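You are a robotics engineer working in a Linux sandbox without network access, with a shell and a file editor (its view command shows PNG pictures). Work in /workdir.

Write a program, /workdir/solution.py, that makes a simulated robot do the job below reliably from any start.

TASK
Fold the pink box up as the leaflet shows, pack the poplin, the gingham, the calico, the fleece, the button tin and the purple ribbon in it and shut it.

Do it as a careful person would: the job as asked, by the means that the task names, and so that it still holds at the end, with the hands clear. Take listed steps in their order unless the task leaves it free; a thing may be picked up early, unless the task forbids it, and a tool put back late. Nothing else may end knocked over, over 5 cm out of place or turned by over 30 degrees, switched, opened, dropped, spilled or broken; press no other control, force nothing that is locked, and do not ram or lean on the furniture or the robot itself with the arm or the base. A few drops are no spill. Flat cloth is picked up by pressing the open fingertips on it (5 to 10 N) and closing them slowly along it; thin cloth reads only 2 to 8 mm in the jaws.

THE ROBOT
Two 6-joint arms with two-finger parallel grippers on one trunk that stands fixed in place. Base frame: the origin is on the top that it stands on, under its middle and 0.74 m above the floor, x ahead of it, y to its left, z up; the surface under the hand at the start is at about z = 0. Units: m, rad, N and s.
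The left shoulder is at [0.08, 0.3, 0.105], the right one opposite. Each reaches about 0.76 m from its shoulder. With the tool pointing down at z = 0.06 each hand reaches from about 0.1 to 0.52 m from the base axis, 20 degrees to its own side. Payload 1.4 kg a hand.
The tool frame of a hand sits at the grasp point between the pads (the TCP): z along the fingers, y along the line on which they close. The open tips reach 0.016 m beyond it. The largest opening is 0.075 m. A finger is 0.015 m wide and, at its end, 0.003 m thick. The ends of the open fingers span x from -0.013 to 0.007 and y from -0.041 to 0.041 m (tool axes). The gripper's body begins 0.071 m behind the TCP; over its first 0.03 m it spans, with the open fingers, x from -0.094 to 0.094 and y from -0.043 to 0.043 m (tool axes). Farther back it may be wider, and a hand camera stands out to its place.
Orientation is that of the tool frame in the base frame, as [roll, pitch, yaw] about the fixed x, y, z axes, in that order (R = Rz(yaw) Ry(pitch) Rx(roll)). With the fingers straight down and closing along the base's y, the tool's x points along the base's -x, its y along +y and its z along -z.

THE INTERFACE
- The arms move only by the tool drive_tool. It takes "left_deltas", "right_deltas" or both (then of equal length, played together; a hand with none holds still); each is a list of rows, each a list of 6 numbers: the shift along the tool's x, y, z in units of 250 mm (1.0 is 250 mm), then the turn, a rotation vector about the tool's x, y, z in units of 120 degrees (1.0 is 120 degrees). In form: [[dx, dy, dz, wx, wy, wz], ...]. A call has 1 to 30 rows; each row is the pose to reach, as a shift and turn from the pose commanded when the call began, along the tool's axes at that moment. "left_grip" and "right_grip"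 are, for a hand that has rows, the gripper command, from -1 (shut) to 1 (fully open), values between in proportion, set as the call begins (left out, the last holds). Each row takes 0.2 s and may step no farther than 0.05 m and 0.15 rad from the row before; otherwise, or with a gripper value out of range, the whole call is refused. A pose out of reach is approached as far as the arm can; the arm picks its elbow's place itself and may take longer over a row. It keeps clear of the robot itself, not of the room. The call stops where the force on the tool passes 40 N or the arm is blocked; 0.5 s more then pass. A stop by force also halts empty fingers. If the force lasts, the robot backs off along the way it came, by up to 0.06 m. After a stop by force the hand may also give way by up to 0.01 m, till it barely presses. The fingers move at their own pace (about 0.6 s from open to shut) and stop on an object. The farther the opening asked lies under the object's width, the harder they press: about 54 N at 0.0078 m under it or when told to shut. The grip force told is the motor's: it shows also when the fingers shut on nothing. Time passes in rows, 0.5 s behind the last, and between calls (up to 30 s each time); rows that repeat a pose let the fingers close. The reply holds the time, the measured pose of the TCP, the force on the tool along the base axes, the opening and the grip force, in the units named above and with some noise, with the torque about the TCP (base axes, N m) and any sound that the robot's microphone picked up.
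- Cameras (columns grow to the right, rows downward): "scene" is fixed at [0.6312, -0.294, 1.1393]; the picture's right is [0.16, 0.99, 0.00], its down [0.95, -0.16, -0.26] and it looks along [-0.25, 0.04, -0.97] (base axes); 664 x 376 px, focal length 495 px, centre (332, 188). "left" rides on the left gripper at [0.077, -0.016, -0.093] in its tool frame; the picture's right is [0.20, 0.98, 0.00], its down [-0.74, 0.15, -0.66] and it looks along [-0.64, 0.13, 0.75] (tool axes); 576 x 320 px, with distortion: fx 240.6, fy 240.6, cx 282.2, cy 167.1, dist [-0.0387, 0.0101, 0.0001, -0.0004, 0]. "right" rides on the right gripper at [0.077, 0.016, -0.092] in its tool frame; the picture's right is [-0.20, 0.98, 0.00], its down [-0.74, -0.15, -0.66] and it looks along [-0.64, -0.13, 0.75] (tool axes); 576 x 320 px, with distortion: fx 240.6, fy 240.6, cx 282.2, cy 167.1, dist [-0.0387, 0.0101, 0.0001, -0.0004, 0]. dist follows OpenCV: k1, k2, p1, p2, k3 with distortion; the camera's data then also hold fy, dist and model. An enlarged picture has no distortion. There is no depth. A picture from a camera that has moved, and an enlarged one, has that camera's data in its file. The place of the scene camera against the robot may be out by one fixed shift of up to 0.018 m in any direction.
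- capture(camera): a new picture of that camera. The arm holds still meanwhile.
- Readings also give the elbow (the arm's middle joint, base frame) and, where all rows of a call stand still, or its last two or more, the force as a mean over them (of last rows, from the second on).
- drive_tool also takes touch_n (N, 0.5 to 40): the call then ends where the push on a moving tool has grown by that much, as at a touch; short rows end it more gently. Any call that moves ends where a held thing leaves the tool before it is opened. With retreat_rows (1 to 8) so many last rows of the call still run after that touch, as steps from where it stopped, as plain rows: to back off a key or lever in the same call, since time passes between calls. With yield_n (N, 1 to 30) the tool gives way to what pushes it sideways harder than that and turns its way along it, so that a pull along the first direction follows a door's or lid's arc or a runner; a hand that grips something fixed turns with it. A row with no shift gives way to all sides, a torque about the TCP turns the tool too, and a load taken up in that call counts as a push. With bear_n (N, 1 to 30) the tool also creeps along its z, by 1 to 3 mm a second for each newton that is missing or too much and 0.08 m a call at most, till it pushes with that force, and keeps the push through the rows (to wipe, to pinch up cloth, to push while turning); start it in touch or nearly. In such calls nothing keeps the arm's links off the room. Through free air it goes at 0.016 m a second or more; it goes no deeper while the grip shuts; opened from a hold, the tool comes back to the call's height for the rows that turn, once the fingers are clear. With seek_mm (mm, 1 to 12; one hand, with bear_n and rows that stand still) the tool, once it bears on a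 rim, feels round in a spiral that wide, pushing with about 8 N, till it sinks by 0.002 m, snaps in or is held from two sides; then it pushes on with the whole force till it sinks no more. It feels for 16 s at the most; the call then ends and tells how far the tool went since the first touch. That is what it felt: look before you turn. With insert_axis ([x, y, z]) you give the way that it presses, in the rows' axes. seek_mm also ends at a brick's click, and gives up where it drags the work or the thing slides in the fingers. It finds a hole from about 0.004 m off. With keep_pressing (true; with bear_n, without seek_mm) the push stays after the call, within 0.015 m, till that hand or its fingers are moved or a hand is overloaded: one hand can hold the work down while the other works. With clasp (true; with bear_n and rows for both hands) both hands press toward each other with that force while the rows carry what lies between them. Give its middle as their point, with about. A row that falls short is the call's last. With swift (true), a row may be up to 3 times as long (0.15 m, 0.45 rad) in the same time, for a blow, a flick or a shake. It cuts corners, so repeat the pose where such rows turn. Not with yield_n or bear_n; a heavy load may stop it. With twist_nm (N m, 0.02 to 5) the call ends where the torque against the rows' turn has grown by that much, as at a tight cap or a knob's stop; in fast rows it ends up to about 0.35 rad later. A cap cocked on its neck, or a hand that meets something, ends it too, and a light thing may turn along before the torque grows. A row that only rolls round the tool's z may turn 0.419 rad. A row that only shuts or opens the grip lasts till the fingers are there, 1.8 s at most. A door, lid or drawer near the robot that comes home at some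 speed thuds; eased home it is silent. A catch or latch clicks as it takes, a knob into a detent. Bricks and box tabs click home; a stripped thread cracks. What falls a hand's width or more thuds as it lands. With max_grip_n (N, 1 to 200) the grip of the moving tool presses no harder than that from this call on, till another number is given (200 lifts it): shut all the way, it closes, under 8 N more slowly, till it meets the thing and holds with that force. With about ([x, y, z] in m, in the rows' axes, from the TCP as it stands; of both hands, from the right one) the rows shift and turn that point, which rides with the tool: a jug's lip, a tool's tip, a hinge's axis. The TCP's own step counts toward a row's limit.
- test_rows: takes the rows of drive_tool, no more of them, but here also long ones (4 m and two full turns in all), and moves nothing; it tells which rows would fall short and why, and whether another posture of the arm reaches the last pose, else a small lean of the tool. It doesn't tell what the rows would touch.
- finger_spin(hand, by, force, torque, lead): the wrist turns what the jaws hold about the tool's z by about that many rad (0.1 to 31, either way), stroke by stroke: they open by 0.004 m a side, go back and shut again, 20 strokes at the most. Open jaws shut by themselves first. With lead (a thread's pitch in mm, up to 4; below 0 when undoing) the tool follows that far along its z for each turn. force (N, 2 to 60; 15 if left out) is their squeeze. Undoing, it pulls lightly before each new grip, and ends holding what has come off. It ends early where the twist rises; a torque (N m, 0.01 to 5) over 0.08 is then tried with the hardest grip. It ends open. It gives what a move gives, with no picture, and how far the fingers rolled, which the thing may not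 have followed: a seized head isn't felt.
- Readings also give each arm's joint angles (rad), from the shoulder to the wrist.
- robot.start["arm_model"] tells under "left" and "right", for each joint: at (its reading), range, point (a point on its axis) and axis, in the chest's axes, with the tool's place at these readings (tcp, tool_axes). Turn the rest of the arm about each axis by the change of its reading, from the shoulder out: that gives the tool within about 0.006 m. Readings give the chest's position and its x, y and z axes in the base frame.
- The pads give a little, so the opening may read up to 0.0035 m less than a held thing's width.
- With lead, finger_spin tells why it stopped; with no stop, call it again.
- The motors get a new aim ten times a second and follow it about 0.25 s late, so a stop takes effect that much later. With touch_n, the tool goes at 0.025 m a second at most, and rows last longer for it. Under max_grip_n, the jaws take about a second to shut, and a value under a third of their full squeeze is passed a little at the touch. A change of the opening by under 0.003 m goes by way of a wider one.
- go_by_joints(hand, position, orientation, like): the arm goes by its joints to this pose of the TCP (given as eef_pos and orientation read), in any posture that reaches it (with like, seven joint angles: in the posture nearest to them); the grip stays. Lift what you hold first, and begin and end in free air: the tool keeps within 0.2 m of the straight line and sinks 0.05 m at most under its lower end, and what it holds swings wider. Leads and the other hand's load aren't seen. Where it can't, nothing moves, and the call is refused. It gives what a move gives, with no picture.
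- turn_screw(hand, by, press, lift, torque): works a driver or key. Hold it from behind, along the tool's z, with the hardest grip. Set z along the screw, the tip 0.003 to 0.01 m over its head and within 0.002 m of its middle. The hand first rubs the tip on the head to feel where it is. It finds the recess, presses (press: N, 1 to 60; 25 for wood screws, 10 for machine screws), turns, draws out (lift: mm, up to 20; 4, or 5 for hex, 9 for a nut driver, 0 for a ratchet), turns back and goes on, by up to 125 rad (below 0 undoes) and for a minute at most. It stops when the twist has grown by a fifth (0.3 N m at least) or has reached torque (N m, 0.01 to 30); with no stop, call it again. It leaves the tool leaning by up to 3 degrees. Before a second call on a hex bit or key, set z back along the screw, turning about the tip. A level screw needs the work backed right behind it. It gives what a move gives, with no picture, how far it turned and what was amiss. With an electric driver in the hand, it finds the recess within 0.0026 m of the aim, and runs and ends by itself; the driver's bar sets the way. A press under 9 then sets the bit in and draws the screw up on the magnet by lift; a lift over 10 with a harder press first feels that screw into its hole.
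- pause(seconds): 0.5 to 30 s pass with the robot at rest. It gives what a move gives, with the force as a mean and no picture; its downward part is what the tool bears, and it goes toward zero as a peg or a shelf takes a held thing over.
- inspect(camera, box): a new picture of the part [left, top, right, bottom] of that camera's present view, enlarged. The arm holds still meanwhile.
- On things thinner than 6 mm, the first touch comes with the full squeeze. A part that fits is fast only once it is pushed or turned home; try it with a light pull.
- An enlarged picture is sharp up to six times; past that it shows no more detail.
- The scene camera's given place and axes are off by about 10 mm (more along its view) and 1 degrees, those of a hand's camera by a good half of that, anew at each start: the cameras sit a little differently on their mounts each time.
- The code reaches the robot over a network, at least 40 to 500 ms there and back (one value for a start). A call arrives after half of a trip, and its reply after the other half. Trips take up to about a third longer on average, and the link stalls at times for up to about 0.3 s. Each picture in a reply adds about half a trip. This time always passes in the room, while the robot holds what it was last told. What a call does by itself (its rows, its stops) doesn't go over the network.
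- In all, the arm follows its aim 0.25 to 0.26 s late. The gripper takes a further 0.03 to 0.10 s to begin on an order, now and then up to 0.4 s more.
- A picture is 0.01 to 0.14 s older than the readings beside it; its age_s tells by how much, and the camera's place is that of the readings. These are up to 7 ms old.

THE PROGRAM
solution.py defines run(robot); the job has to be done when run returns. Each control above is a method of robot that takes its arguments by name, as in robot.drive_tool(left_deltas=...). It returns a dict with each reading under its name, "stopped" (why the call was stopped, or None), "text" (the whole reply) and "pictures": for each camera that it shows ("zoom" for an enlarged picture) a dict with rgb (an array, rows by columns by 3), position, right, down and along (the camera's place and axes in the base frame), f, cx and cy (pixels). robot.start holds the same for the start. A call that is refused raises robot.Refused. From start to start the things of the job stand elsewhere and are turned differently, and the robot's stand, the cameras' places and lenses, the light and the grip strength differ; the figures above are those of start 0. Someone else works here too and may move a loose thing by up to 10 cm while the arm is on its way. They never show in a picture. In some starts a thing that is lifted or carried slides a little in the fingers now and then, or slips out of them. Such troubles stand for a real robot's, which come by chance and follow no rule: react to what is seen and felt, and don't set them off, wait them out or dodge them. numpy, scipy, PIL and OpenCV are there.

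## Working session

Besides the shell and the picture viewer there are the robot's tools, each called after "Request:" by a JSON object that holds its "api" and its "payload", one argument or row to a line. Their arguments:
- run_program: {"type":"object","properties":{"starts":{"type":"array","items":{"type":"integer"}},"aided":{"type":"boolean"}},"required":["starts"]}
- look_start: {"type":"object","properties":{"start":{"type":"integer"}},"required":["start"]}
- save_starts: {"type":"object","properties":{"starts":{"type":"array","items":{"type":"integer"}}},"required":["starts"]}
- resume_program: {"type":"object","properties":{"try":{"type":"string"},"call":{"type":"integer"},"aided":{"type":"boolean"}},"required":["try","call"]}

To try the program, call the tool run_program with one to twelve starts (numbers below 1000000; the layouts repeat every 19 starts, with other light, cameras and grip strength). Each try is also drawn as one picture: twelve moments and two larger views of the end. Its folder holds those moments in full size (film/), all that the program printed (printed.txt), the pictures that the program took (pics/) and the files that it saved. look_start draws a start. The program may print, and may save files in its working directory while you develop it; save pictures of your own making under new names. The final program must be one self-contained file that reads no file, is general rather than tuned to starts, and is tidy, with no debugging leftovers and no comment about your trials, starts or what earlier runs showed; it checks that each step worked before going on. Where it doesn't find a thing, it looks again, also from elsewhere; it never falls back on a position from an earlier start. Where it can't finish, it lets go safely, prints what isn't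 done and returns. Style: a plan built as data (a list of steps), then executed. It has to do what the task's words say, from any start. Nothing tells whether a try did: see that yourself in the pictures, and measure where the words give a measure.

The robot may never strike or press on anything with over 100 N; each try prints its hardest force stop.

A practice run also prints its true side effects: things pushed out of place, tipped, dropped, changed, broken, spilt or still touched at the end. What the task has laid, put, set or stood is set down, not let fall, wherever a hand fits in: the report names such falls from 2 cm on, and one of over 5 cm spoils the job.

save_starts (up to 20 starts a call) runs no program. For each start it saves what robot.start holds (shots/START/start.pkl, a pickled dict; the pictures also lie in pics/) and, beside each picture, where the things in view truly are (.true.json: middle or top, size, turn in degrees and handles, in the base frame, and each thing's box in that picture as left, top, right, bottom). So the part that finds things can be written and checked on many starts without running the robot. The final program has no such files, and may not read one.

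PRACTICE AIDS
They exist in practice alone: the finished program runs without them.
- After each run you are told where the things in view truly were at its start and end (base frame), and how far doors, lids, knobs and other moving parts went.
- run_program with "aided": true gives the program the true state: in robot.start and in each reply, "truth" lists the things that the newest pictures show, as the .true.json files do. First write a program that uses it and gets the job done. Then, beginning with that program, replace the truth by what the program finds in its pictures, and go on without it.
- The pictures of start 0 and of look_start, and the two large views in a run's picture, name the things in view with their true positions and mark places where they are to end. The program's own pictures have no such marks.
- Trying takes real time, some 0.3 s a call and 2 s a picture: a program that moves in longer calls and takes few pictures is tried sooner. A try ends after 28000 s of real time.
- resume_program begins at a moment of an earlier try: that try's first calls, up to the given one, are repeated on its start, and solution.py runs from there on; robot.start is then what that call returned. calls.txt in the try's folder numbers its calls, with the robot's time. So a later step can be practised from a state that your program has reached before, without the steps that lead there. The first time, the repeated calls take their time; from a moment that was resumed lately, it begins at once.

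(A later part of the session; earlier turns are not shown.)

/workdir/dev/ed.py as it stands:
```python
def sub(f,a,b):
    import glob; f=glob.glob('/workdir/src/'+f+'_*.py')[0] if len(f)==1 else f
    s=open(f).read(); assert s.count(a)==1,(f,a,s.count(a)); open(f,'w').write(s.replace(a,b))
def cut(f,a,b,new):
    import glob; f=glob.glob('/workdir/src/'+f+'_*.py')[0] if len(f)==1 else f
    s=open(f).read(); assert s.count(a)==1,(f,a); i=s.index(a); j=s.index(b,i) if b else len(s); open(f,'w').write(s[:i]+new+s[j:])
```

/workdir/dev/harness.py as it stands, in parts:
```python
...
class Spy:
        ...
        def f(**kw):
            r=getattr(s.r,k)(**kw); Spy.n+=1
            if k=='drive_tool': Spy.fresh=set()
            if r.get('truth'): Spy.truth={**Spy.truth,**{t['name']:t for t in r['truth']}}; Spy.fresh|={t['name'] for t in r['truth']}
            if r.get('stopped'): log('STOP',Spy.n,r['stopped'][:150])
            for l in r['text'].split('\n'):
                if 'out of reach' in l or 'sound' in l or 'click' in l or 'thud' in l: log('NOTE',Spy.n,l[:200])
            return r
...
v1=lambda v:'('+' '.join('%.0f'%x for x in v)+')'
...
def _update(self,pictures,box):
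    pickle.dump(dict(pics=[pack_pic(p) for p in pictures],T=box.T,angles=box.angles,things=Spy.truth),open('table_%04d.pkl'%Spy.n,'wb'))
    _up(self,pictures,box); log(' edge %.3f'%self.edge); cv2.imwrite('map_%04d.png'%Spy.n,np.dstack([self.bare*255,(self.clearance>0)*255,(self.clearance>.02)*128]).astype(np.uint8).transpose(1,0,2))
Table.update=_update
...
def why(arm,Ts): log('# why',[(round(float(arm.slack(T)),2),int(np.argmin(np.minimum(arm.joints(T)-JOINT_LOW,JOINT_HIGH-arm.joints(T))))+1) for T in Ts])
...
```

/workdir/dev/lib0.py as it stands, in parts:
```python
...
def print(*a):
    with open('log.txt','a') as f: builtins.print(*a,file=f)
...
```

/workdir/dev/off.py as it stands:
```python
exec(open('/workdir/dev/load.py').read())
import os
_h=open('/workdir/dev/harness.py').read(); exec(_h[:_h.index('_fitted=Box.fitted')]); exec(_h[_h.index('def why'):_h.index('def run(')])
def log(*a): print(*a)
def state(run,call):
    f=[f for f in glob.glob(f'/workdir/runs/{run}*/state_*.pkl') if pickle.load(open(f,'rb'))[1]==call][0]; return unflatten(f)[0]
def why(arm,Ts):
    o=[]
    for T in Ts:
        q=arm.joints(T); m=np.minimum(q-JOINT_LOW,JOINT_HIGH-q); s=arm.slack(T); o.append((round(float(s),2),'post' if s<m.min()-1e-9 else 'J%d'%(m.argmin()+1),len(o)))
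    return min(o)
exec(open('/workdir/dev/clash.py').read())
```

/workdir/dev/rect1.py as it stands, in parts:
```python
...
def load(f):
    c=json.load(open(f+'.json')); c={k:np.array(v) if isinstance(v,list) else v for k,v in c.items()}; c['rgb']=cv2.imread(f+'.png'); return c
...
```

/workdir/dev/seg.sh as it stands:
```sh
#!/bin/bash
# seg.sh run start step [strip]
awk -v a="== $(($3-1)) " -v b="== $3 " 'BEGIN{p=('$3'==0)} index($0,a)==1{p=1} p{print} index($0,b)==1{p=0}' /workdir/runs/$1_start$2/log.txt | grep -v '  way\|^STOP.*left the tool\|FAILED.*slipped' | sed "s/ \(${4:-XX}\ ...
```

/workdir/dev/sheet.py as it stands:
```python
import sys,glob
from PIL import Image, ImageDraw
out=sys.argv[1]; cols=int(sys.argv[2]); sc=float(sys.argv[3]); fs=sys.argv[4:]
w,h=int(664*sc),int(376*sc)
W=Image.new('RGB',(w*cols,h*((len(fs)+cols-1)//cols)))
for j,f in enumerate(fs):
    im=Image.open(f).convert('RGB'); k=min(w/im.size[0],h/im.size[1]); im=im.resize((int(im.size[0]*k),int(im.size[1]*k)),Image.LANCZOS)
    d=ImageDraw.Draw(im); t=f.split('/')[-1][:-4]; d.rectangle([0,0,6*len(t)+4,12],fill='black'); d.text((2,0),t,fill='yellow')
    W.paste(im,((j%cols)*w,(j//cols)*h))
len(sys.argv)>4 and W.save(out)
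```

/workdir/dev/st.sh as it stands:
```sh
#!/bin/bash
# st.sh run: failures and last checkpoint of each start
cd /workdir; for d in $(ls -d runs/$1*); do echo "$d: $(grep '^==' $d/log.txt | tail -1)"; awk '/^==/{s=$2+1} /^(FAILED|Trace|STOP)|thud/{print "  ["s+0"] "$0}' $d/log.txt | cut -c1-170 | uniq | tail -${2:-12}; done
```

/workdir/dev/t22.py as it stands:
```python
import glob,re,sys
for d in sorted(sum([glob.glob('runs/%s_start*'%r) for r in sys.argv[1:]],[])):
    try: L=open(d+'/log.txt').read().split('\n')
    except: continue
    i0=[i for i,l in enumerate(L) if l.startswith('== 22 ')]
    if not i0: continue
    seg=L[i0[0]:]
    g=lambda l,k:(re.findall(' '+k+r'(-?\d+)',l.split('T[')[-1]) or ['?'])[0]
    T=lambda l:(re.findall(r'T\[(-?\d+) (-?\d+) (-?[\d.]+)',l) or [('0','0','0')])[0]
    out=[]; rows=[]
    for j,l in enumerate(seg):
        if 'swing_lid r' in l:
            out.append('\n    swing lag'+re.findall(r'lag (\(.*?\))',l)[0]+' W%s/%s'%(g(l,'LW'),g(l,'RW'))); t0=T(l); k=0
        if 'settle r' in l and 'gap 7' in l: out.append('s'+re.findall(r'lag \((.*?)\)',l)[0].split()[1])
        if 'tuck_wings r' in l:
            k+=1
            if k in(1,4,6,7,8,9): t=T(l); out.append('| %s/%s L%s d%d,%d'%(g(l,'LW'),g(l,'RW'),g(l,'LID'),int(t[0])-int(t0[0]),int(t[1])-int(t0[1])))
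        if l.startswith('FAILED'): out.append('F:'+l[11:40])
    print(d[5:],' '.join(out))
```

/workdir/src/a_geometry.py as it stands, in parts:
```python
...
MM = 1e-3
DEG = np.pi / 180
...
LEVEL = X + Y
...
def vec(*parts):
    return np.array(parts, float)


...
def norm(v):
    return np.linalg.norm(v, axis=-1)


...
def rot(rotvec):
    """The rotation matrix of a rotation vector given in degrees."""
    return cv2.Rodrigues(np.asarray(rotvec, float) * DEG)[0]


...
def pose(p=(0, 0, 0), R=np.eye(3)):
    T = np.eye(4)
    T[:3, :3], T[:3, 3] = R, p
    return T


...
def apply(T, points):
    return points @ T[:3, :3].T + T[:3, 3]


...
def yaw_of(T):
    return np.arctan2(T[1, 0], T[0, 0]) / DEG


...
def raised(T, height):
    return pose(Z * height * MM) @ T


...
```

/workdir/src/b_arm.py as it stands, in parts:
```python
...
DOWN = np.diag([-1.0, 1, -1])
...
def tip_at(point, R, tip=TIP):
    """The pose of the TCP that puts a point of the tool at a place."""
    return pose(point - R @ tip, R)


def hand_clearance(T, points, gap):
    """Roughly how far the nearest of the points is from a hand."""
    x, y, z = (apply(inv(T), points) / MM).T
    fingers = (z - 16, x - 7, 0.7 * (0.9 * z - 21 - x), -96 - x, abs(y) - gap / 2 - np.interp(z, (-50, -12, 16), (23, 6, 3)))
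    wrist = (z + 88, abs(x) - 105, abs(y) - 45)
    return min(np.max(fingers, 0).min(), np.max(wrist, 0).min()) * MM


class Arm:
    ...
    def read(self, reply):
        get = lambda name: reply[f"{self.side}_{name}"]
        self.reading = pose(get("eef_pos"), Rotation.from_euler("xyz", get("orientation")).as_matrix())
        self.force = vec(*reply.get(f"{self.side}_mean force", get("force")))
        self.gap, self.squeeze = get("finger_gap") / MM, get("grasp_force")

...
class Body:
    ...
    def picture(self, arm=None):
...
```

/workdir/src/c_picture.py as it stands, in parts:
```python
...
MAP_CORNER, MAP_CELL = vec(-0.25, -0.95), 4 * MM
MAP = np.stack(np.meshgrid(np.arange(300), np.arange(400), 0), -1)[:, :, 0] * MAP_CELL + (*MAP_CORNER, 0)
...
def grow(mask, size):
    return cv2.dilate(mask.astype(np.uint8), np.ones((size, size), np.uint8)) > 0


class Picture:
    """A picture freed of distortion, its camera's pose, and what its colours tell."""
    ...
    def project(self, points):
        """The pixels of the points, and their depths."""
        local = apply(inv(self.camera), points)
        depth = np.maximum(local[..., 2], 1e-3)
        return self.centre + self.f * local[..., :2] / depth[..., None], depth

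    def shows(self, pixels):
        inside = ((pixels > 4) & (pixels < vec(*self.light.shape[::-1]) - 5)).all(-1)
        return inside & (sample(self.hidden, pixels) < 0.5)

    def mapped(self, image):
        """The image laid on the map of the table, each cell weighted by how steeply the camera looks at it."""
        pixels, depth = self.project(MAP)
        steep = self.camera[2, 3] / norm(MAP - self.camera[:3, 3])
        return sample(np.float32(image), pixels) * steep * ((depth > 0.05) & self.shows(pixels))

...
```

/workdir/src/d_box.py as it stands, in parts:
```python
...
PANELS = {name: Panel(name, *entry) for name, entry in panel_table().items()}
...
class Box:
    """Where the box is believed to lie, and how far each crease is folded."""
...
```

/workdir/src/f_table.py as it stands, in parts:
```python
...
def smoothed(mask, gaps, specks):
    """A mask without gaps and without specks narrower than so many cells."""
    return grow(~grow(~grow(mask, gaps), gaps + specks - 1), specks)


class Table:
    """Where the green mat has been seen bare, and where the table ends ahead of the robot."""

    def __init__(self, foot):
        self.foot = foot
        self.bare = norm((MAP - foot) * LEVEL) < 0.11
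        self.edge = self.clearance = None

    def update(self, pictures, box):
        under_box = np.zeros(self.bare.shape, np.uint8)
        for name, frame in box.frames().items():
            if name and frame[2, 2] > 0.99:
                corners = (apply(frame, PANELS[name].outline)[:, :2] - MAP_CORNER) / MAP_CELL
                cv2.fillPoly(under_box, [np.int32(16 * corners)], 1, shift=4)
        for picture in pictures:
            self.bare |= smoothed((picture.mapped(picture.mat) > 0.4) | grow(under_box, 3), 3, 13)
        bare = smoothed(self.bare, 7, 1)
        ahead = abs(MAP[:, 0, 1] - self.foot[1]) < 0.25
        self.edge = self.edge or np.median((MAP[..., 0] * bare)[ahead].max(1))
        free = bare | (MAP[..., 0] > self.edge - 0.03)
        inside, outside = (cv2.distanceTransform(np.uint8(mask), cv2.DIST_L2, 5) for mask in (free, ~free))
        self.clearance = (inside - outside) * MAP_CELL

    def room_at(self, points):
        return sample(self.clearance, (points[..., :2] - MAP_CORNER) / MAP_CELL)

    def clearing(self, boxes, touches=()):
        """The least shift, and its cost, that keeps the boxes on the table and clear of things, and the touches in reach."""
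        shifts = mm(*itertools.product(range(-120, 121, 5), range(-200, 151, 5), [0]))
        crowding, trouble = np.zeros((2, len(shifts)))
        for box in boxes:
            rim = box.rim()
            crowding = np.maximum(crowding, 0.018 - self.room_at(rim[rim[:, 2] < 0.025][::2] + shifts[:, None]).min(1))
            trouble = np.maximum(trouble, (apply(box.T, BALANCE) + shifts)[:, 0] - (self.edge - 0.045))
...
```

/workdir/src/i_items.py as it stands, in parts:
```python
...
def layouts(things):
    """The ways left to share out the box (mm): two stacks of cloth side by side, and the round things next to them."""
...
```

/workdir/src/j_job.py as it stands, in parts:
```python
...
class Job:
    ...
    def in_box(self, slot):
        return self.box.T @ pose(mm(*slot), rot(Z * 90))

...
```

```bash
cd /workdir; dev/st.sh 103 60 | grep -v 'left the tool\|slipped from' | cut -c1-200; dev/seg.sh 103 139 11 'LS\|RS\|LFE\|RFE\|FW\|WT\|IW' | head -30; python3 dev/t22.py 103
```

```text
runs/103_start111: == 24 shut the lid call 773 t 1485.2
  [24] FAILED 745 expect the lid stands at 83 degrees
runs/103_start116: == 24 shut the lid call 812 t 1644.5
  [24] FAILED 786 expect the lid stands at 85 degrees
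runs/103_start132: == 24 shut the lid call 762 t 1469.2
  [20] FAILED 620 pick the fleece is not where it was seen
runs/103_start133: == 24 shut the lid call 748 t 1390.3
runs/103_start134: == 24 shut the lid call 718 t 1434.3
runs/103_start136: == 24 shut the lid call 718 t 1349.1
runs/103_start137: == 24 shut the lid call 731 t 1392.6
  [17] FAILED 527 easiest the work is out of the right arm's reach
runs/103_start138: == 24 shut the lid call 747 t 1711.8
runs/103_start139: == 10 roll the front wall in call 379 t 766.3
  [11] FAILED 394 easiest the work is out of the right arm's reach
  [11] FAILED 398 easiest the work is out of the right arm's reach
  [11] FAILED 402 easiest the work is out of the right arm's reach
  [11] FAILED 406 easiest the work is out of the right arm's reach
  [11] FAILED 410 easiest the work is out of the right arm's reach
  [11] FAILED 414 easiest the work is out of the right arm's reach
  [11] Trace easiest:903 < easiest:1995 < ways:1550 < plan:1561 < fold:1569 < turn_ear:1583 < carry_out:1898 <run_path>.Failed: the work is out of the right arm's reach
runs/103_start141: == 24 shut the lid call 803 t 1527.6
  [21] FAILED 687 pick the button tin is not where it was seen
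runs/103_start144: == 24 shut the lid call 736 t 1419.1
runs/103_start47: == 18 pack the gingham call 651 t 1458.6
  [19] FAILED 651 pass_on the calico is out of reach
  [19] FAILED 657 pass_on the calico is out of reach
  [19] FAILED 661 pass_on the calico is out of reach
  [19] FAILED 665 pass_on the calico is out of reach
  [19] FAILED 669 pass_on the calico is out of reach
  [19] FAILED 673 pass_on the calico is out of reach
  [19] Trace pass_on:1772 < pack:1782 < carry_out:1898 <run_path>.Failed: the calico is out of reach
== 10 roll the front wall in call 379 t 766.3
  chk 384 0.82 d2/0.1 E[360 -377 -174.6] | T[362 -381 -174.0 0] LBE-15
   . 385 pinch r tip (-103 1 20) lag (-0 1 2) F (0 -0 0) gap 30.2/0.1 T[362 -381 -174.0 0] LBE-15
   . 386 pinch r tip (-103 1 18) lag (-0 1 1) F (-1 0 0) gap 2.1/52.7 T[363 -381 -174.0 2] LBE-15
   . 387 pinch r tip (-118 -114 21) lag (-0 1 -1) F (1 -0 -1) gap 2.1/52.0 T[380 -204 151.0 2] LBE-15
   . 388 pinch r tip (-104 -1 18) lag (-1 -1 1) F (-1 -1 1) gap 2.1/51.7 T[382 -204 151.0 2] LBE-15
   . 389 grip r tip (-104 -0 18) lag (-1 -0 1) F (-0 -0 0) gap 22.1/0.2 T[382 -204 151.0 0] LBE-15
   . 390 pinch r tip (-105 1 63) lag (0 1 1) F (-1 -2 1) gap 22.1/0.0 T[382 -204 151.0 0] LBE-15
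 fit 394 0.89 d3/0.6 E[383 -199 150.6] | T[382 -204 151.0 0] RBE-14
FAILED 394 easiest the work is out of the right arm's reach
FAILED 394 easiest the work is out of the right arm's reach
FAILED 394 easiest the work is out of the right arm's reach
FAILED 394 easiest the work is out of the right arm's reach
FAILED 394 easiest the work is out of the right arm's reach
FAILED 394 easiest the work is out of the right arm's reach
FAILED 394 easiest the work is out of the right arm's reach
FAILED 394 easiest the work is out of the right arm's reach
FAILED 394 easiest the work is out of the right arm's reach
FAILED 394 easiest the work is out of the right arm's reach
FAILED 394 easiest the work is out of the right arm's reach
FAILED 394 easiest the work is out of the right arm's reach
FAILED 394 easiest the work is out of the right arm's reach
FAILED 394 easiest the work is out of the right arm's reach
FAILED 394 easiest the work is out of the right arm's reach
FAILED 394 easiest the work is out of the right arm's reach
FAILED 394 easiest the work is out of the right arm's reach
FAILED 394 easiest the work is out of the right arm's reach
FAILED 394 easiest the work is out of the right arm's reach
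FAILED 394 easiest the work is out of the right arm's reach
FAILED 394 easiest the work is out of the right arm's reach
103_start111 
    swing lag(-1 9 4) W50/49 | 49/48 L49 d-2,-2 | 71/65 L41 d-6,-1 | 89/94 L40 d-8,0 | 98/96 L44 d-8,0 | 99/92 L64 d-7,0 | 86/86 L61 d-6,0 F:expect the lid stands at 83 d
103_start116 
    swing lag(-0 9 4) W50/50 | 48/48 L48 d-3,-2 | 65/61 L41 d-9,0 | 87/80 L41 d-9,1 | 106/83 L45 d-8,3 | 106/89 L65 d-7,3 | 86/86 L58 d-9,3 F:expect the lid stands at 85 d
103_start132 
    swing lag(-2 7 4) W49/49 | 48/48 L49 d-1,-2 | 70/66 L42 d-4,-1 | 86/92 L41 d-6,-1 | 98/94 L44 d-6,-1 | 96/93 L66 d-6,-1 | 86/86 L62 d-6,-2
103_start133 
    swing lag(-2 9 4) W50/50 | 48/48 L49 d-1,-1 | 73/63 L41 d-5,0 | 93/83 L41 d-7,1 | 101/86 L44 d-7,2 | 103/88 L65 d-5,3 | 86/86 L59 d-7,4
103_start134 
    swing lag(-2 9 3) W50/51 | 49/49 L48 d0,0 | 66/66 L41 d-3,0 | 85/93 L40 d-4,-1 | 100/98 L44 d-4,-1 | 96/94 L65 d-3,-1 | 86/86 L56 d-2,-2
103_start136 
    swing lag(-0 9 4) W50/50 | 49/49 L49 d-1,0 | 72/64 L41 d-3,0 | 97/82 L41 d-6,4 | 105/84 L44 d-5,5 | 102/87 L64 d-4,5 | 86/86 L62 d-2,1
103_start137 
    swing lag(-1 9 4) W50/50 | 48/48 L49 d-1,-2 | 73/65 L42 d-4,0 | 88/90 L41 d-5,0 | 97/94 L44 d-5,0 | 98/90 L66 d-4,0 | 86/86 L61 d-4,0
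103_start138 
    swing lag(-1 9 4) W51/51 | 50/50 L47 d-4,-2 | 66/65 L41 d-7,-1 | 81/89 L40 d-9,0 | 87/92 L43 d-9,-1 | 96/97 L64 d-8,-1 | 86/86 L58 d-14,-1
103_start141 
    swing lag(-0 9 4) W50/50 | 48/49 L48 d-5,-3 | 64/63 L41 d-9,0 | 76/89 L40 d-11,0 | 78/90 L44 d-10,-2 | 93/105 L64 d-8,-4 | 86/86 L57 d-10,-3
103_start144 
    swing lag(-1 9 2) W50/50 | 48/48 L49 d-1,-1 | 72/62 L42 d-4,-1 | 94/82 L41 d-6,2 | 104/87 L44 d-6,2 | 103/88 L65 d-5,3 | 86/86 L61 d-4,2
```

```bash
cd /workdir && ls runs/103_start139/map* runs/103_start139/table*; grep -v '^   \.\|way\|FAILED' runs/103_start139/log.txt | head -40 | cut -c1-150; python3 dev/sheet.py /tmp/s.png 3 1 runs/103_start139/map_*.png runs/103_start139/fit_0394_0.jpg runs/103_start139/film/11_*.png runs/103_start47/map_*.png runs/103_start47/fit_0673_0.jpg runs/103_start47/film/11_*.png
```

```text
runs/103_start139/map_0089.png
runs/103_start139/table_0089.pkl
 cal right 12 [ 8.7  5.1  0.7  0.1 -0.9 -1.3 -0.   0.1  0.4  1.2  1.2  1.1  5.6  2.8 -4.8  0.1 -0.3  0. ] rms 0.91
 cal left 10 [10.5  2.9  2.8 -0.4 -1.1 -0.9  0.   0.5  0.1  2.4 -1.4 -1.1 -1.1  5.2  3.7  0.7 -0.3  0.2] rms 0.87
 fit 88 0.77 d2/0.1 E[218 -179 173.2] | T[216 -185 174.0 0]
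 edge 0.486
== 0 find the blank call 90 t 150.0
  chk 95 0.91 d1/0.0 E[217 -178 173.3] | T[216 -185 174.0 0]
 fit 101 0.92 d9/2.4 E[273 -261 135.7] | T[273 -267 136.0 0]
  chk 106 0.84 d1/0.2 E[274 -262 135.5] | T[273 -267 136.0 0]
 fit 112 0.92 d3/0.2 E[273 -249 135.8] | T[273 -255 136.0 0]
  chk 117 0.91 d0/0.1 E[273 -248 135.9] | T[273 -255 136.0 0]
 fit 123 0.87 d25/6.9 E[338 -278 102.7] | T[337 -282 104.0 0]
  chk 128 0.85 d0/0.4 E[338 -279 103.1] | T[337 -282 104.0 0]
 fit 135 0.89 d4/1.9 E[328 -307 91.9] | T[328 -311 92.0 0]
  chk 139 0.82 d1/0.1 E[328 -308 91.8] | T[328 -311 92.0 0]
 fit 145 0.80 d1/0.8 E[485 -320 91.1] | T[485 -323 92.0 0]
  chk 149 0.93 d1/0.1 E[484 -321 91.0] | T[485 -323 92.0 0]
 fit 160 0.83 d1/0.5 E[485 -320 91.5] LS71 | T[486 -323 92.0 1] LS66
== 1 lift the left side call 161 t 306.7
  chk 165 0.89 d1/0.1 E[485 -320 91.4] | T[486 -323 92.0 1]
 fit 176 0.80 d4/0.1 E[483 -323 91.4] RS70 | T[484 -325 92.0 1] LS66 RS66
== 2 lift the right side call 177 t 335.3
  chk 181 0.60 d3/0.9 E[483 -327 90.5] | T[484 -325 92.0 1] RS66
 fit 191 0.82 d5/0.4 E[415 -331 89.6] | T[415 -333 90.0 0] LS66 RS66
  chk 195 0.92 d1/0.2 E[413 -330 89.5] | T[415 -333 90.0 0] LS66
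 fit 206 0.84 d1/0.3 E[416 -330 89.9] LS93 LFE-15 LBE-14 | T[416 -333 90.0 0] LS89 RS66 LBE-15
== 3 fold the left side up call 207 t 395.2
  chk 211 0.81 d1/0.0 E[414 -330 90.0] | T[416 -333 90.0 0] RS66
 fit 222 0.83 d3/0.1 E[414 -332 89.8] RS93 RFE-2 RBE-13 | T[415 -335 90.0 0] LS89 RS89 LBE-15 RBE-15
 fit 226 0.82 d2/0.1 E[414 -331 89.8] RS95 RFE-17 RBE-13 | T[415 -335 90.0 0] RS89 RFE-14 LBE-15 RBE-15
== 4 fold the right side up call 227 t 441.1
  chk 231 0.84 d2/0.4 E[413 -332 89.5] | T[415 -335 90.0 0] LS89 LFE-15 LBE-15
 fit 241 0.87 d0/0.1 E[378 -248 137.5] | T[376 -253 138.0 0] RS89 RFE-14 RBE-15
  chk 245 0.73 d2/0.4 E[376 -250 137.1] | T[376 -253 138.0 0] LS86 LFE-15 LBE-15
 fit 256 0.77 d3/0.8 E[358 -356 -175.8] | T[359 -360 -175.0 0] LS86 RS89 LFE-15 RFE-14 RBE-15
  chk 260 0.83 d1/0.0 E[358 -354 -175.9] | T[359 -360 -175.0 0] RS89 LFE-15 RFE-14 RBE-15
 fit 272 0.73 d4/0.6 E[354 -357 -176.4] RFE88 | T[355 -362 -176.0 0] LS86 RS87 LFE-15 RFE90 RBE-15
== 5 turn the right front ear in call 273 t 540.5
  chk 277 0.74 d1/0.2 E[353 -357 -176.2] | T[355 -362 -176.0 0] LS86 LFE-15 RFE90 LBE-15
 fit 289 0.76 d2/0.7 E[354 -360 -177.1] LFE89 | T[356 -364 -176.0 0] LS88 RS87 LFE90 RFE90 RBE-15
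== 6 turn the left front ear in call 290 t 582.6
```

View /tmp/s.png

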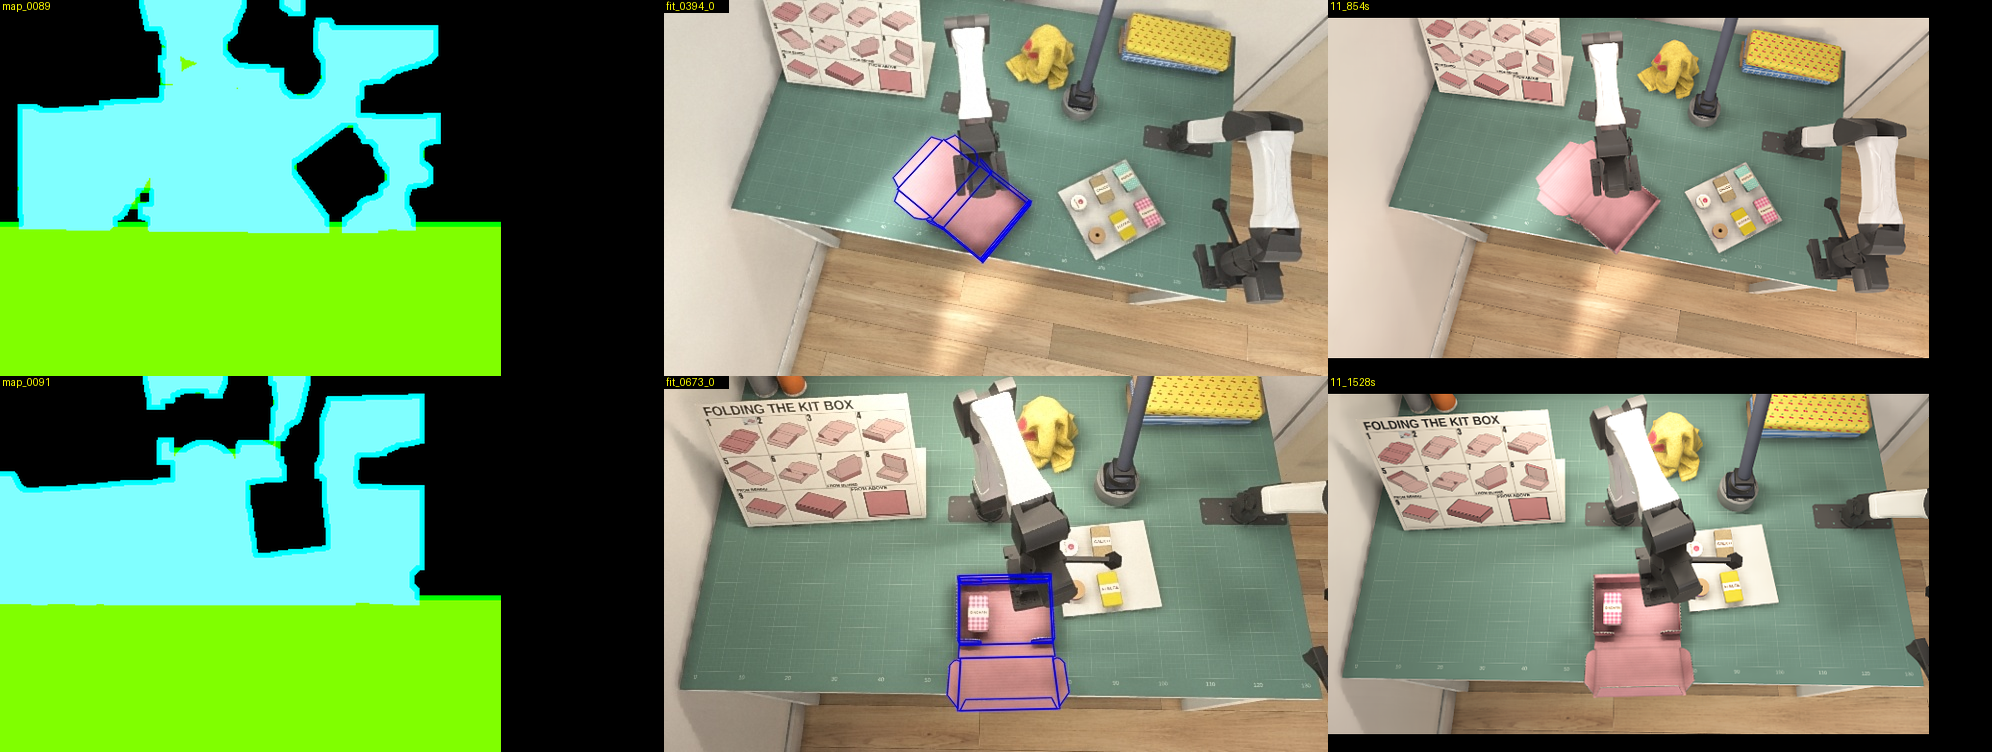

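```bash
cd /workdir && cat dev/load.py; ls runs/*/table_*.pkl | wc -l; cat > dev/t27.py <<'E'
exec(open('/workdir/dev/load.py').read())
d=pickle.load(open('runs/103_start139/table_0089.pkl','rb'))
ims=[]
for i,p in enumerate(d['pics']):
    P=Picture(p); px,dep=P.project(vec((0.44,-0.52,0),(0.38,-0.49,0),(0.3,-0.62,0)))
    ok=P.shows(px)&(dep>.05)
    if ok[0]:
        b=P.balanced
        print(i,[(np.round(P.rgb[int(y)-2:int(y)+3,int(x)-2:int(x)+3].mean((0,1))),np.round(b[int(y)-2:int(y)+3,int(x)-2:int(x)+3].mean((0,1)))) for (x,y),o in zip(px,ok) if o])
        im=P.rgb[...,::-1].copy(); cv2.imwrite('/tmp/a%02d.png'%i,np.hstack([im,np.dstack([P.mat,P.green,P.hidden])*255]))
E
rm -f /tmp/a??.png; python3 dev/t27.py; python3 dev/sheet.py /tmp/s.png 2 0.7 $(ls /tmp/a??.png | tail -6)
```

```text
import glob,pickle,json,time,sys
for _f in sorted(glob.glob('/workdir/src/[a-y]_*.py')): exec(compile(open(_f).read(),_f,'exec'))
np.set_printoptions(precision=2,suppress=True,linewidth=200)
81
3 [(array([194., 235., 208.], dtype=float32), array([149., 186., 167.])), (array([108.,  99.,  92.], dtype=float32), array([83., 79., 74.]))]
5 [(array([196., 236., 209.], dtype=float32), array([167., 205., 184.])), (array([195., 236., 209.], dtype=float32), array([166., 205., 184.]))]
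6 [(array([190., 231., 204.], dtype=float32), array([164., 204., 183.])), (array([189., 230., 203.], dtype=float32), array([163., 203., 182.])), (array([129., 158., 137.], dtype=float32), array([111., 140., 123.]))]
13 [(array([173., 204., 183.], dtype=float32), array([191., 232., 210.])), (array([173., 203., 183.], dtype=float32), array([190., 231., 210.])), (array([119., 142., 124.], dtype=float32), array([131., 161., 143.]))]
14 [(array([162., 190., 171.], dtype=float32), array([169., 207., 186.])), (array([162., 189., 170.], dtype=float32), array([169., 206., 186.])), (array([118., 139., 122.], dtype=float32), array([123., 151., 133.]))]
15 [(array([162., 190., 171.], dtype=float32), array([170., 208., 188.])), (array([157., 185., 166.], dtype=float32), array([165., 202., 183.])), (array([114., 135., 118.], dtype=float32), array([120., 148., 130.]))]
17 [(array([160., 189., 170.], dtype=float32), array([160., 196., 176.])), (array([161., 190., 171.], dtype=float32), array([161., 197., 177.])), (array([113., 135., 119.], dtype=float32), array([113., 140., 123.]))]
18 [(array([162., 191., 172.], dtype=float32), array([163., 199., 180.])), (array([162., 192., 173.], dtype=float32), array([163., 200., 181.]))]
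20 [(array([174., 204., 183.], dtype=float32), array([174., 210., 189.])), (array([174., 205., 184.], dtype=float32), array([174., 210., 190.])), (array([120., 142., 126.], dtype=float32), array([120., 146., 130.]))]
21 [(array([160., 191., 171.], dtype=float32), array([170., 210., 190.])), (array([163., 193., 173.], dtype=float32), array([173., 213., 192.])), (array([108., 132., 116.], dtype=float32), array([114., 146., 128.]))]
23 [(array([202., 243., 216.], dtype=float32), array([181., 221., 201.])), (array([199., 242., 214.], dtype=float32), array([178., 220., 199.])), (array([131., 160., 139.], dtype=float32), array([118., 146., 129.]))]
27 [(array([160., 201., 183.], dtype=float32), array([173., 214., 195.])), (array([161., 203., 184.], dtype=float32), array([175., 216., 196.]))]
28 [(array([163., 204., 186.], dtype=float32), array([181., 222., 203.])), (array([162., 204., 185.], dtype=float32), array([180., 221., 202.])), (array([111., 141., 125.], dtype=float32), array([123., 154., 136.]))][ WARN:0@0.510] global loadsave.cpp:1063 imwrite_ Unsupported depth image for selected encoder is fallbacked to CV_8U.
```

View /tmp/s.png

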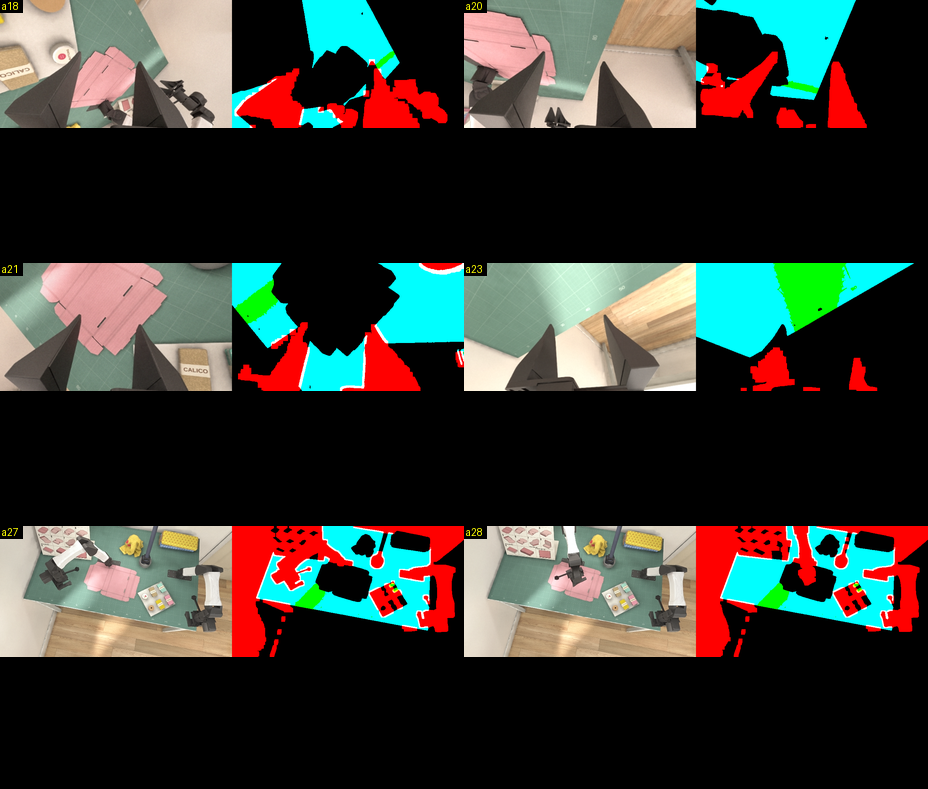

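```bash
cd /workdir && cat > dev/t27.py <<'E'
exec(open('/workdir/dev/load.py').read())
from multiprocessing import Pool
old=Picture.mat
def one(f):
    d=pickle.load(open(f,'rb')); pics=[Picture(p) for p in d['pics']]; out=[]
    for m in (old,property(lambda s:s.green)):
        Picture.mat=m; t=Table(vec(.06,-.3,.1)); t.update(pics,Box(d['T'],d['angles'])); out.append(t.clearance)
    a,b=out; roi=(MAP[...,0]>.08)&(MAP[...,0]<.5)&(MAP[...,1]>-.75)&(MAP[...,1]<.15)&(a<0)
    im=np.dstack([(a>0)*255,(b>0)*255,(b>0)*255]).astype(np.uint8).transpose(1,0,2)[50:200,20:340]
    return f.split('/')[1],1e3*b[roi].max(),im
fs={f.split('/')[1].split('_')[1]:f for f in sorted(glob.glob('runs/*/table_*.pkl'))}
R=Pool(2).map(one,list(fs.values())); R.sort(key=lambda r:-r[1])
print([(n,round(v)) for n,v,_ in R])
ims=[np.ascontiguousarray(im) for _,_,im in R[:20]]
for (n,_,_),im in zip(R,ims): cv2.putText(im,n,(2,145),0,.4,(0,0,255))
cv2.imwrite('/tmp/s.png',np.vstack([np.hstack(ims[i:i+5]) for i in range(0,20,5)]))
E
time python3 dev/t27.py
```

```text
[('103_start139', 396), ('101_start41', 36), ('096_start92', 33), ('078_start17', 31), ('084_start11', 28), ('078_start12', 28), ('103_start144', 28), ('101_start42', 24), ('095_start54', 24), ('096_start55', 24), ('096_start56', 24), ('101_start107', 24), ('102_start131', 24), ('103_start132', 24), ('103_start47', 20), ('101_start49', 20), ('102_start126', 20), ('101_start109', 16), ('103_start111', 16), ('103_start141', 16), ('086_start50', 12), ('102_start120', 12), ('103_start134', 12), ('095_start39', 8), ('096_start48', 8), ('095_start51', 8), ('101_start115', 8), ('070_start0', 4), ('084_start6', 4), ('095_start38', 4), ('103_start138', 4), ('078_start8', -4), ('078_start9', -4), ('084_start15', -4), ('084_start2', -4), ('086_start27',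 -4), ('101_start45', -4), ('101_start43', -4), ('095_start52', -4), ('096_start53', -4), ('101_start57', -4), ('101_start108', -4), ('103_start116', -4), ('102_start121', -4), ('102_start122', -4), ('102_start124', -4), ('102_start128', -4), ('102_start129', -4), ('103_start133', -4), ('103_start136', -4), ('103_start137', -4)]
real	0m48.076s
user	1m26.170s
sys	0m1.125s
```

View /tmp/s.png

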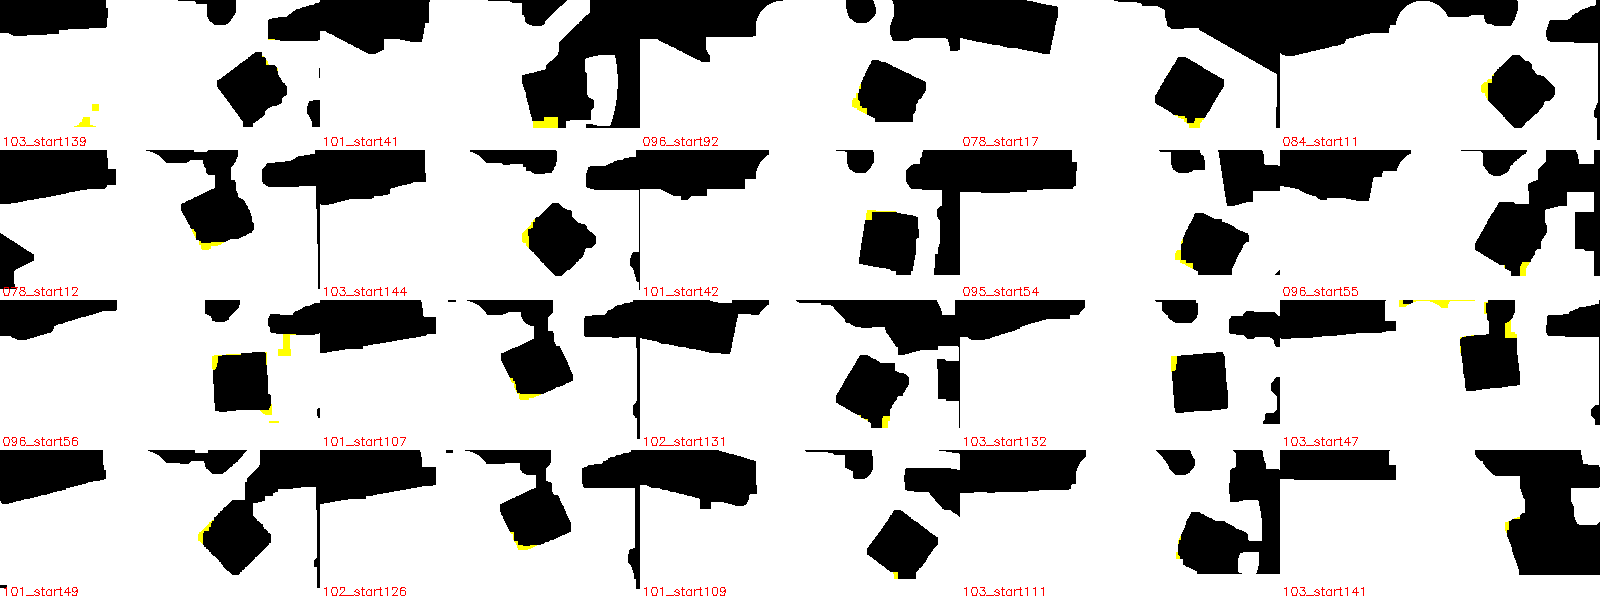

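```bash
cd /workdir && python3 - <<'E'
exec(open('dev/ed.py').read())
cut('f','class Table:','    def room_at','''class Table:
    """Where the table ends ahead of the robot, and how far each place on it is from anything but the green mat."""

    def __init__(self, foot):
        self.foot = foot
        self.edge = self.clearance = None

    def update(self, pictures, blank):
        known = np.uint8(norm((MAP - self.foot) * LEVEL) < 0.105)
        for panel in PANELS.values():
            corners = (apply(blank.T, panel.outline)[:, :2] - MAP_CORNER) / MAP_CELL
            cv2.fillPoly(known, [np.int32(16 * corners)], 1, shift=4)

        def seen(masks):
            maps = [smoothed((picture.mapped(mask) > 0.4) | grow(known, 3), 3, 13) for picture, mask in zip(pictures, masks)]
            return smoothed(np.any(maps, 0), 7, 1)

        mat, green = seen(picture.mat for picture in pictures), seen(picture.green for picture in pictures)
        ahead = abs(MAP[:, 0, 1] - self.foot[1]) < 0.25
        self.edge = np.median((MAP[..., 0] * green)[ahead].max(1))
        beyond = MAP[..., 0] > self.edge - 0.03
        free = mat | beyond | ~grow(~green & ~beyond, 19)       # bright green is sunlit mat, but near a thing it may be cloth
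        inside, outside = (cv2.distanceTransform(np.uint8(mask), cv2.DIST_L2, 5) for mask in (free, ~free))
        self.clearance = (inside - outside) * MAP_CELL

''')
sub('dev/harness.py','np.dstack([self.bare*255,','np.dstack([(MAP[...,0]<self.edge)*255,')
E
cat > dev/t27.py <<'E'
exec(open('/workdir/dev/load.py').read())
from multiprocessing import Pool
New=Table; exec(open('old/src10/f_table.py').read()); Old=Table
def one(f):
    d=pickle.load(open(f,'rb')); pics=[Picture(p) for p in d['pics']]; out=[]
    for C in (Old,New):
        t=C(vec(.06,-.3,.1)); t.update(pics,Box(d['T'],d['angles'])); out.append(t)
    a,b=[t.clearance for t in out]; roi=(MAP[...,0]>.08)&(MAP[...,0]<.5)&(MAP[...,1]>-.75)&(MAP[...,1]<.15)
    return f.split('/')[1],round(1e3*b[roi&(a<0)].max()),round(1e3*a[roi&(b<0)].max()),round(1e3*(out[1].edge-out[0].edge))
fs={f.split('/')[1].split('_')[1]:f for f in sorted(glob.glob('runs/*/table_*.pkl'))}
print([r for r in Pool(2).map(one,list(fs.values())) if r[1:]!=(-4,-4,0)])
E
python3 dev/t27.py
cat > dev/t28.py <<'E'
exec(open('/workdir/dev/off.py').read())
job=state('103_start47',651); th=job.things[2]; print([ (t.name,v1(t.T[:3,3]*1e3),round(yaw_of(t.T)),t.slot) for t in job.things])
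rim=job.box.rim(); others=np.vstack([o.rim() for o in job.things if o is not th])
for arm in job.body.arms:
  for spin in (0,180):
    out=[]
    for lean in (-40,-30,-20,-10,0,10,20,30,40):
        hold = tip_at(Z * (4 + 6 * abs(np.sin(lean * DEG))) * MM, rot(-Y * lean) @ DOWN)
        T=th.T@pose(R=rot(Z*spin))@hold
        out.append('%d %s c%.0f'%(lean,why(arm,[T,raised(T,46)])[:2],1e3*hand_clearance(T,np.r_[rim,others],52)))
    print(arm.side,spin,' | '.join(out))
for slot in {s[2] for s in layouts(job.things)}:
  G=job.in_box(slot)
  for arm in job.body.arms:
   for spin in (0,180):
    out=[]
    for lean in (-40,-30,-20,-10,0,10,20,30,40):
        hold = tip_at(Z * (4 + 6 * abs(np.sin(lean * DEG))) * MM, rot(-Y * lean) @ DOWN)
        T=G@pose(R=rot(Z*spin))@hold
        out.append('%d %s c%.0f'%(lean,why(arm,[T,raised(T,46)])[:2],1e3*hand_clearance(T,np.r_[rim[rim[:,2]>.03],others],52)))
    print(slot,round(yaw_of(G)),arm.side,spin,' | '.join(out))
E
python3 dev/t28.py
```

```text
[('070_start0', 17, -4, 0), ('078_start12', 32, -4, 0), ('078_start9', 4, -4, 4), ('095_start38', 16, -4, 0), ('101_start42', 4, -4, 0), ('101_start45', 37, -4, 0), ('096_start48', 44, -4, 0), ('095_start51', 12, -4, 0), ('095_start52', 17, -4, 0), ('095_start54', 12, -4, 0), ('101_start57', 16, -4, 0), ('096_start92', 8, -4, 0), ('101_start107', 40, -4, 0), ('101_start108', 4, -4, 0), ('101_start109', 26, -4, 0), ('103_start111', 16, -4, 0), ('102_start121', 24, -4, 0), ('102_start124', 28, -4, 0), ('102_start126', 4, -4, 0), ('102_start128', 26, -4, 0), ('102_start129', 12, -4, 0), ('103_start133', 12, -4, 0), ('103_start137', 4, -4, 0), ('103_start138', 44, -4, 0), ('103_start139', 396, -4, 0)]
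[('poplin', '(309 -317 3)', 2, (58, 5, 3)), ('gingham', '(309 -317 19)', 2, (58, 5, 19)), ('calico', '(146 -54 8)', 7, None), ('fleece', '(250 -21 8)', 7, None), ('button tin', '(157 -103 8)', 165, None), ('purple ribbon', '(254 -104 8)', -15, None)]
left 0 -40 (0.13, 'J4') c-4 | -30 (0.22, 'post') c-2 | -20 (0.12, 'post') c-2 | -10 (0.04, 'post') c-2 | 0 (-0.04, 'post') c-2 | 10 (-0.09, 'post') c-2 | 20 (-0.12, 'post') c-1 | 30 (-0.14, 'post') c-1 | 40 (-0.14, 'post') c-1
left 180 -40 (-0.11, 'post') c-1 | -30 (-0.11, 'post') c-1 | -20 (-0.1, 'post') c-1 | -10 (-0.08, 'post') c-2 | 0 (-0.04, 'post') c-2 | 10 (0.02, 'post') c-2 | 20 (0.09, 'post') c-2 | 30 (0.17, 'post') c-2 | 40 (0.1, 'J6') c-2
right 0 -40 (-0.07, 'J4') c-4 | -30 (0.06, 'J4') c-2 | -20 (0.12, 'post') c-2 | -10 (0.04, 'post') c-2 | 0 (-0.04, 'post') c-2 | 10 (-0.09, 'post') c-2 | 20 (-0.12, 'post') c-1 | 30 (-0.14, 'post') c-1 | 40 (-0.14, 'post') c-1
right 180 -40 (-0.11, 'post') c-1 | -30 (-0.11, 'post') c-1 | -20 (-0.1, 'post') c-1 | -10 (-0.08, 'post') c-2 | 0 (-0.04, 'post') c-2 | 10 (0.02, 'post') c-2 | 20 (-0.1, 'J6') c-2 | 30 (-0.23, 'J6') c-2 | 40 (-0.37, 'J6') c-2
(0, 5, 3) 2 left 0 -40 (-0.37, 'J4') c-30 | -30 (-0.28, 'J4') c-2 | -20 (-0.22, 'J3') c-0 | -10 (-0.22, 'J3') c1 | 0 (-0.22, 'J3') c4 | 10 (-0.22, 'J3') c3 | 20 (-0.22, 'J3') c3 | 30 (-0.22, 'J3') c3 | 40 (-0.22, 'J3') c1
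(0, 5, 3) 2 left 180 -40 (-0.22, 'J3') c-24 | -30 (-0.22, 'J3') c-12 | -20 (-0.22, 'J3') c-0 | -10 (-0.22, 'J3') c1 | 0 (-0.22, 'J3') c4 | 10 (-0.22, 'J3') c3 | 20 (-0.22, 'J3') c3 | 30 (-0.31, 'J4') c3 | 40 (-0.41, 'J4') c-30
(0, 5, 3) 2 right 0 -40 (-0.32, 'J4') c-30 | -30 (-0.15, 'J4') c-2 | -20 (0.03, 'J4') c-0 | -10 (0.21, 'J4') c1 | 0 (0.39, 'J4') c4 | 10 (0.31, 'post') c3 | 20 (0.24, 'post') c3 | 30 (0.2, 'post') c3 | 40 (0.18, 'post') c1
(0, 5, 3) 2 right 180 -40 (-0.84, 'J6') c-24 | -30 (-0.85, 'J6') c-12 | -20 (-0.87, 'J6') c-0 | -10 (-0.89, 'J6') c1 | 0 (-0.91, 'J6') c4 | 10 (-0.92, 'J6') c3 | 20 (-0.94, 'J6') c3 | 30 (-0.96, 'J6') c3 | 40 (-0.97, 'J6') c-30
```

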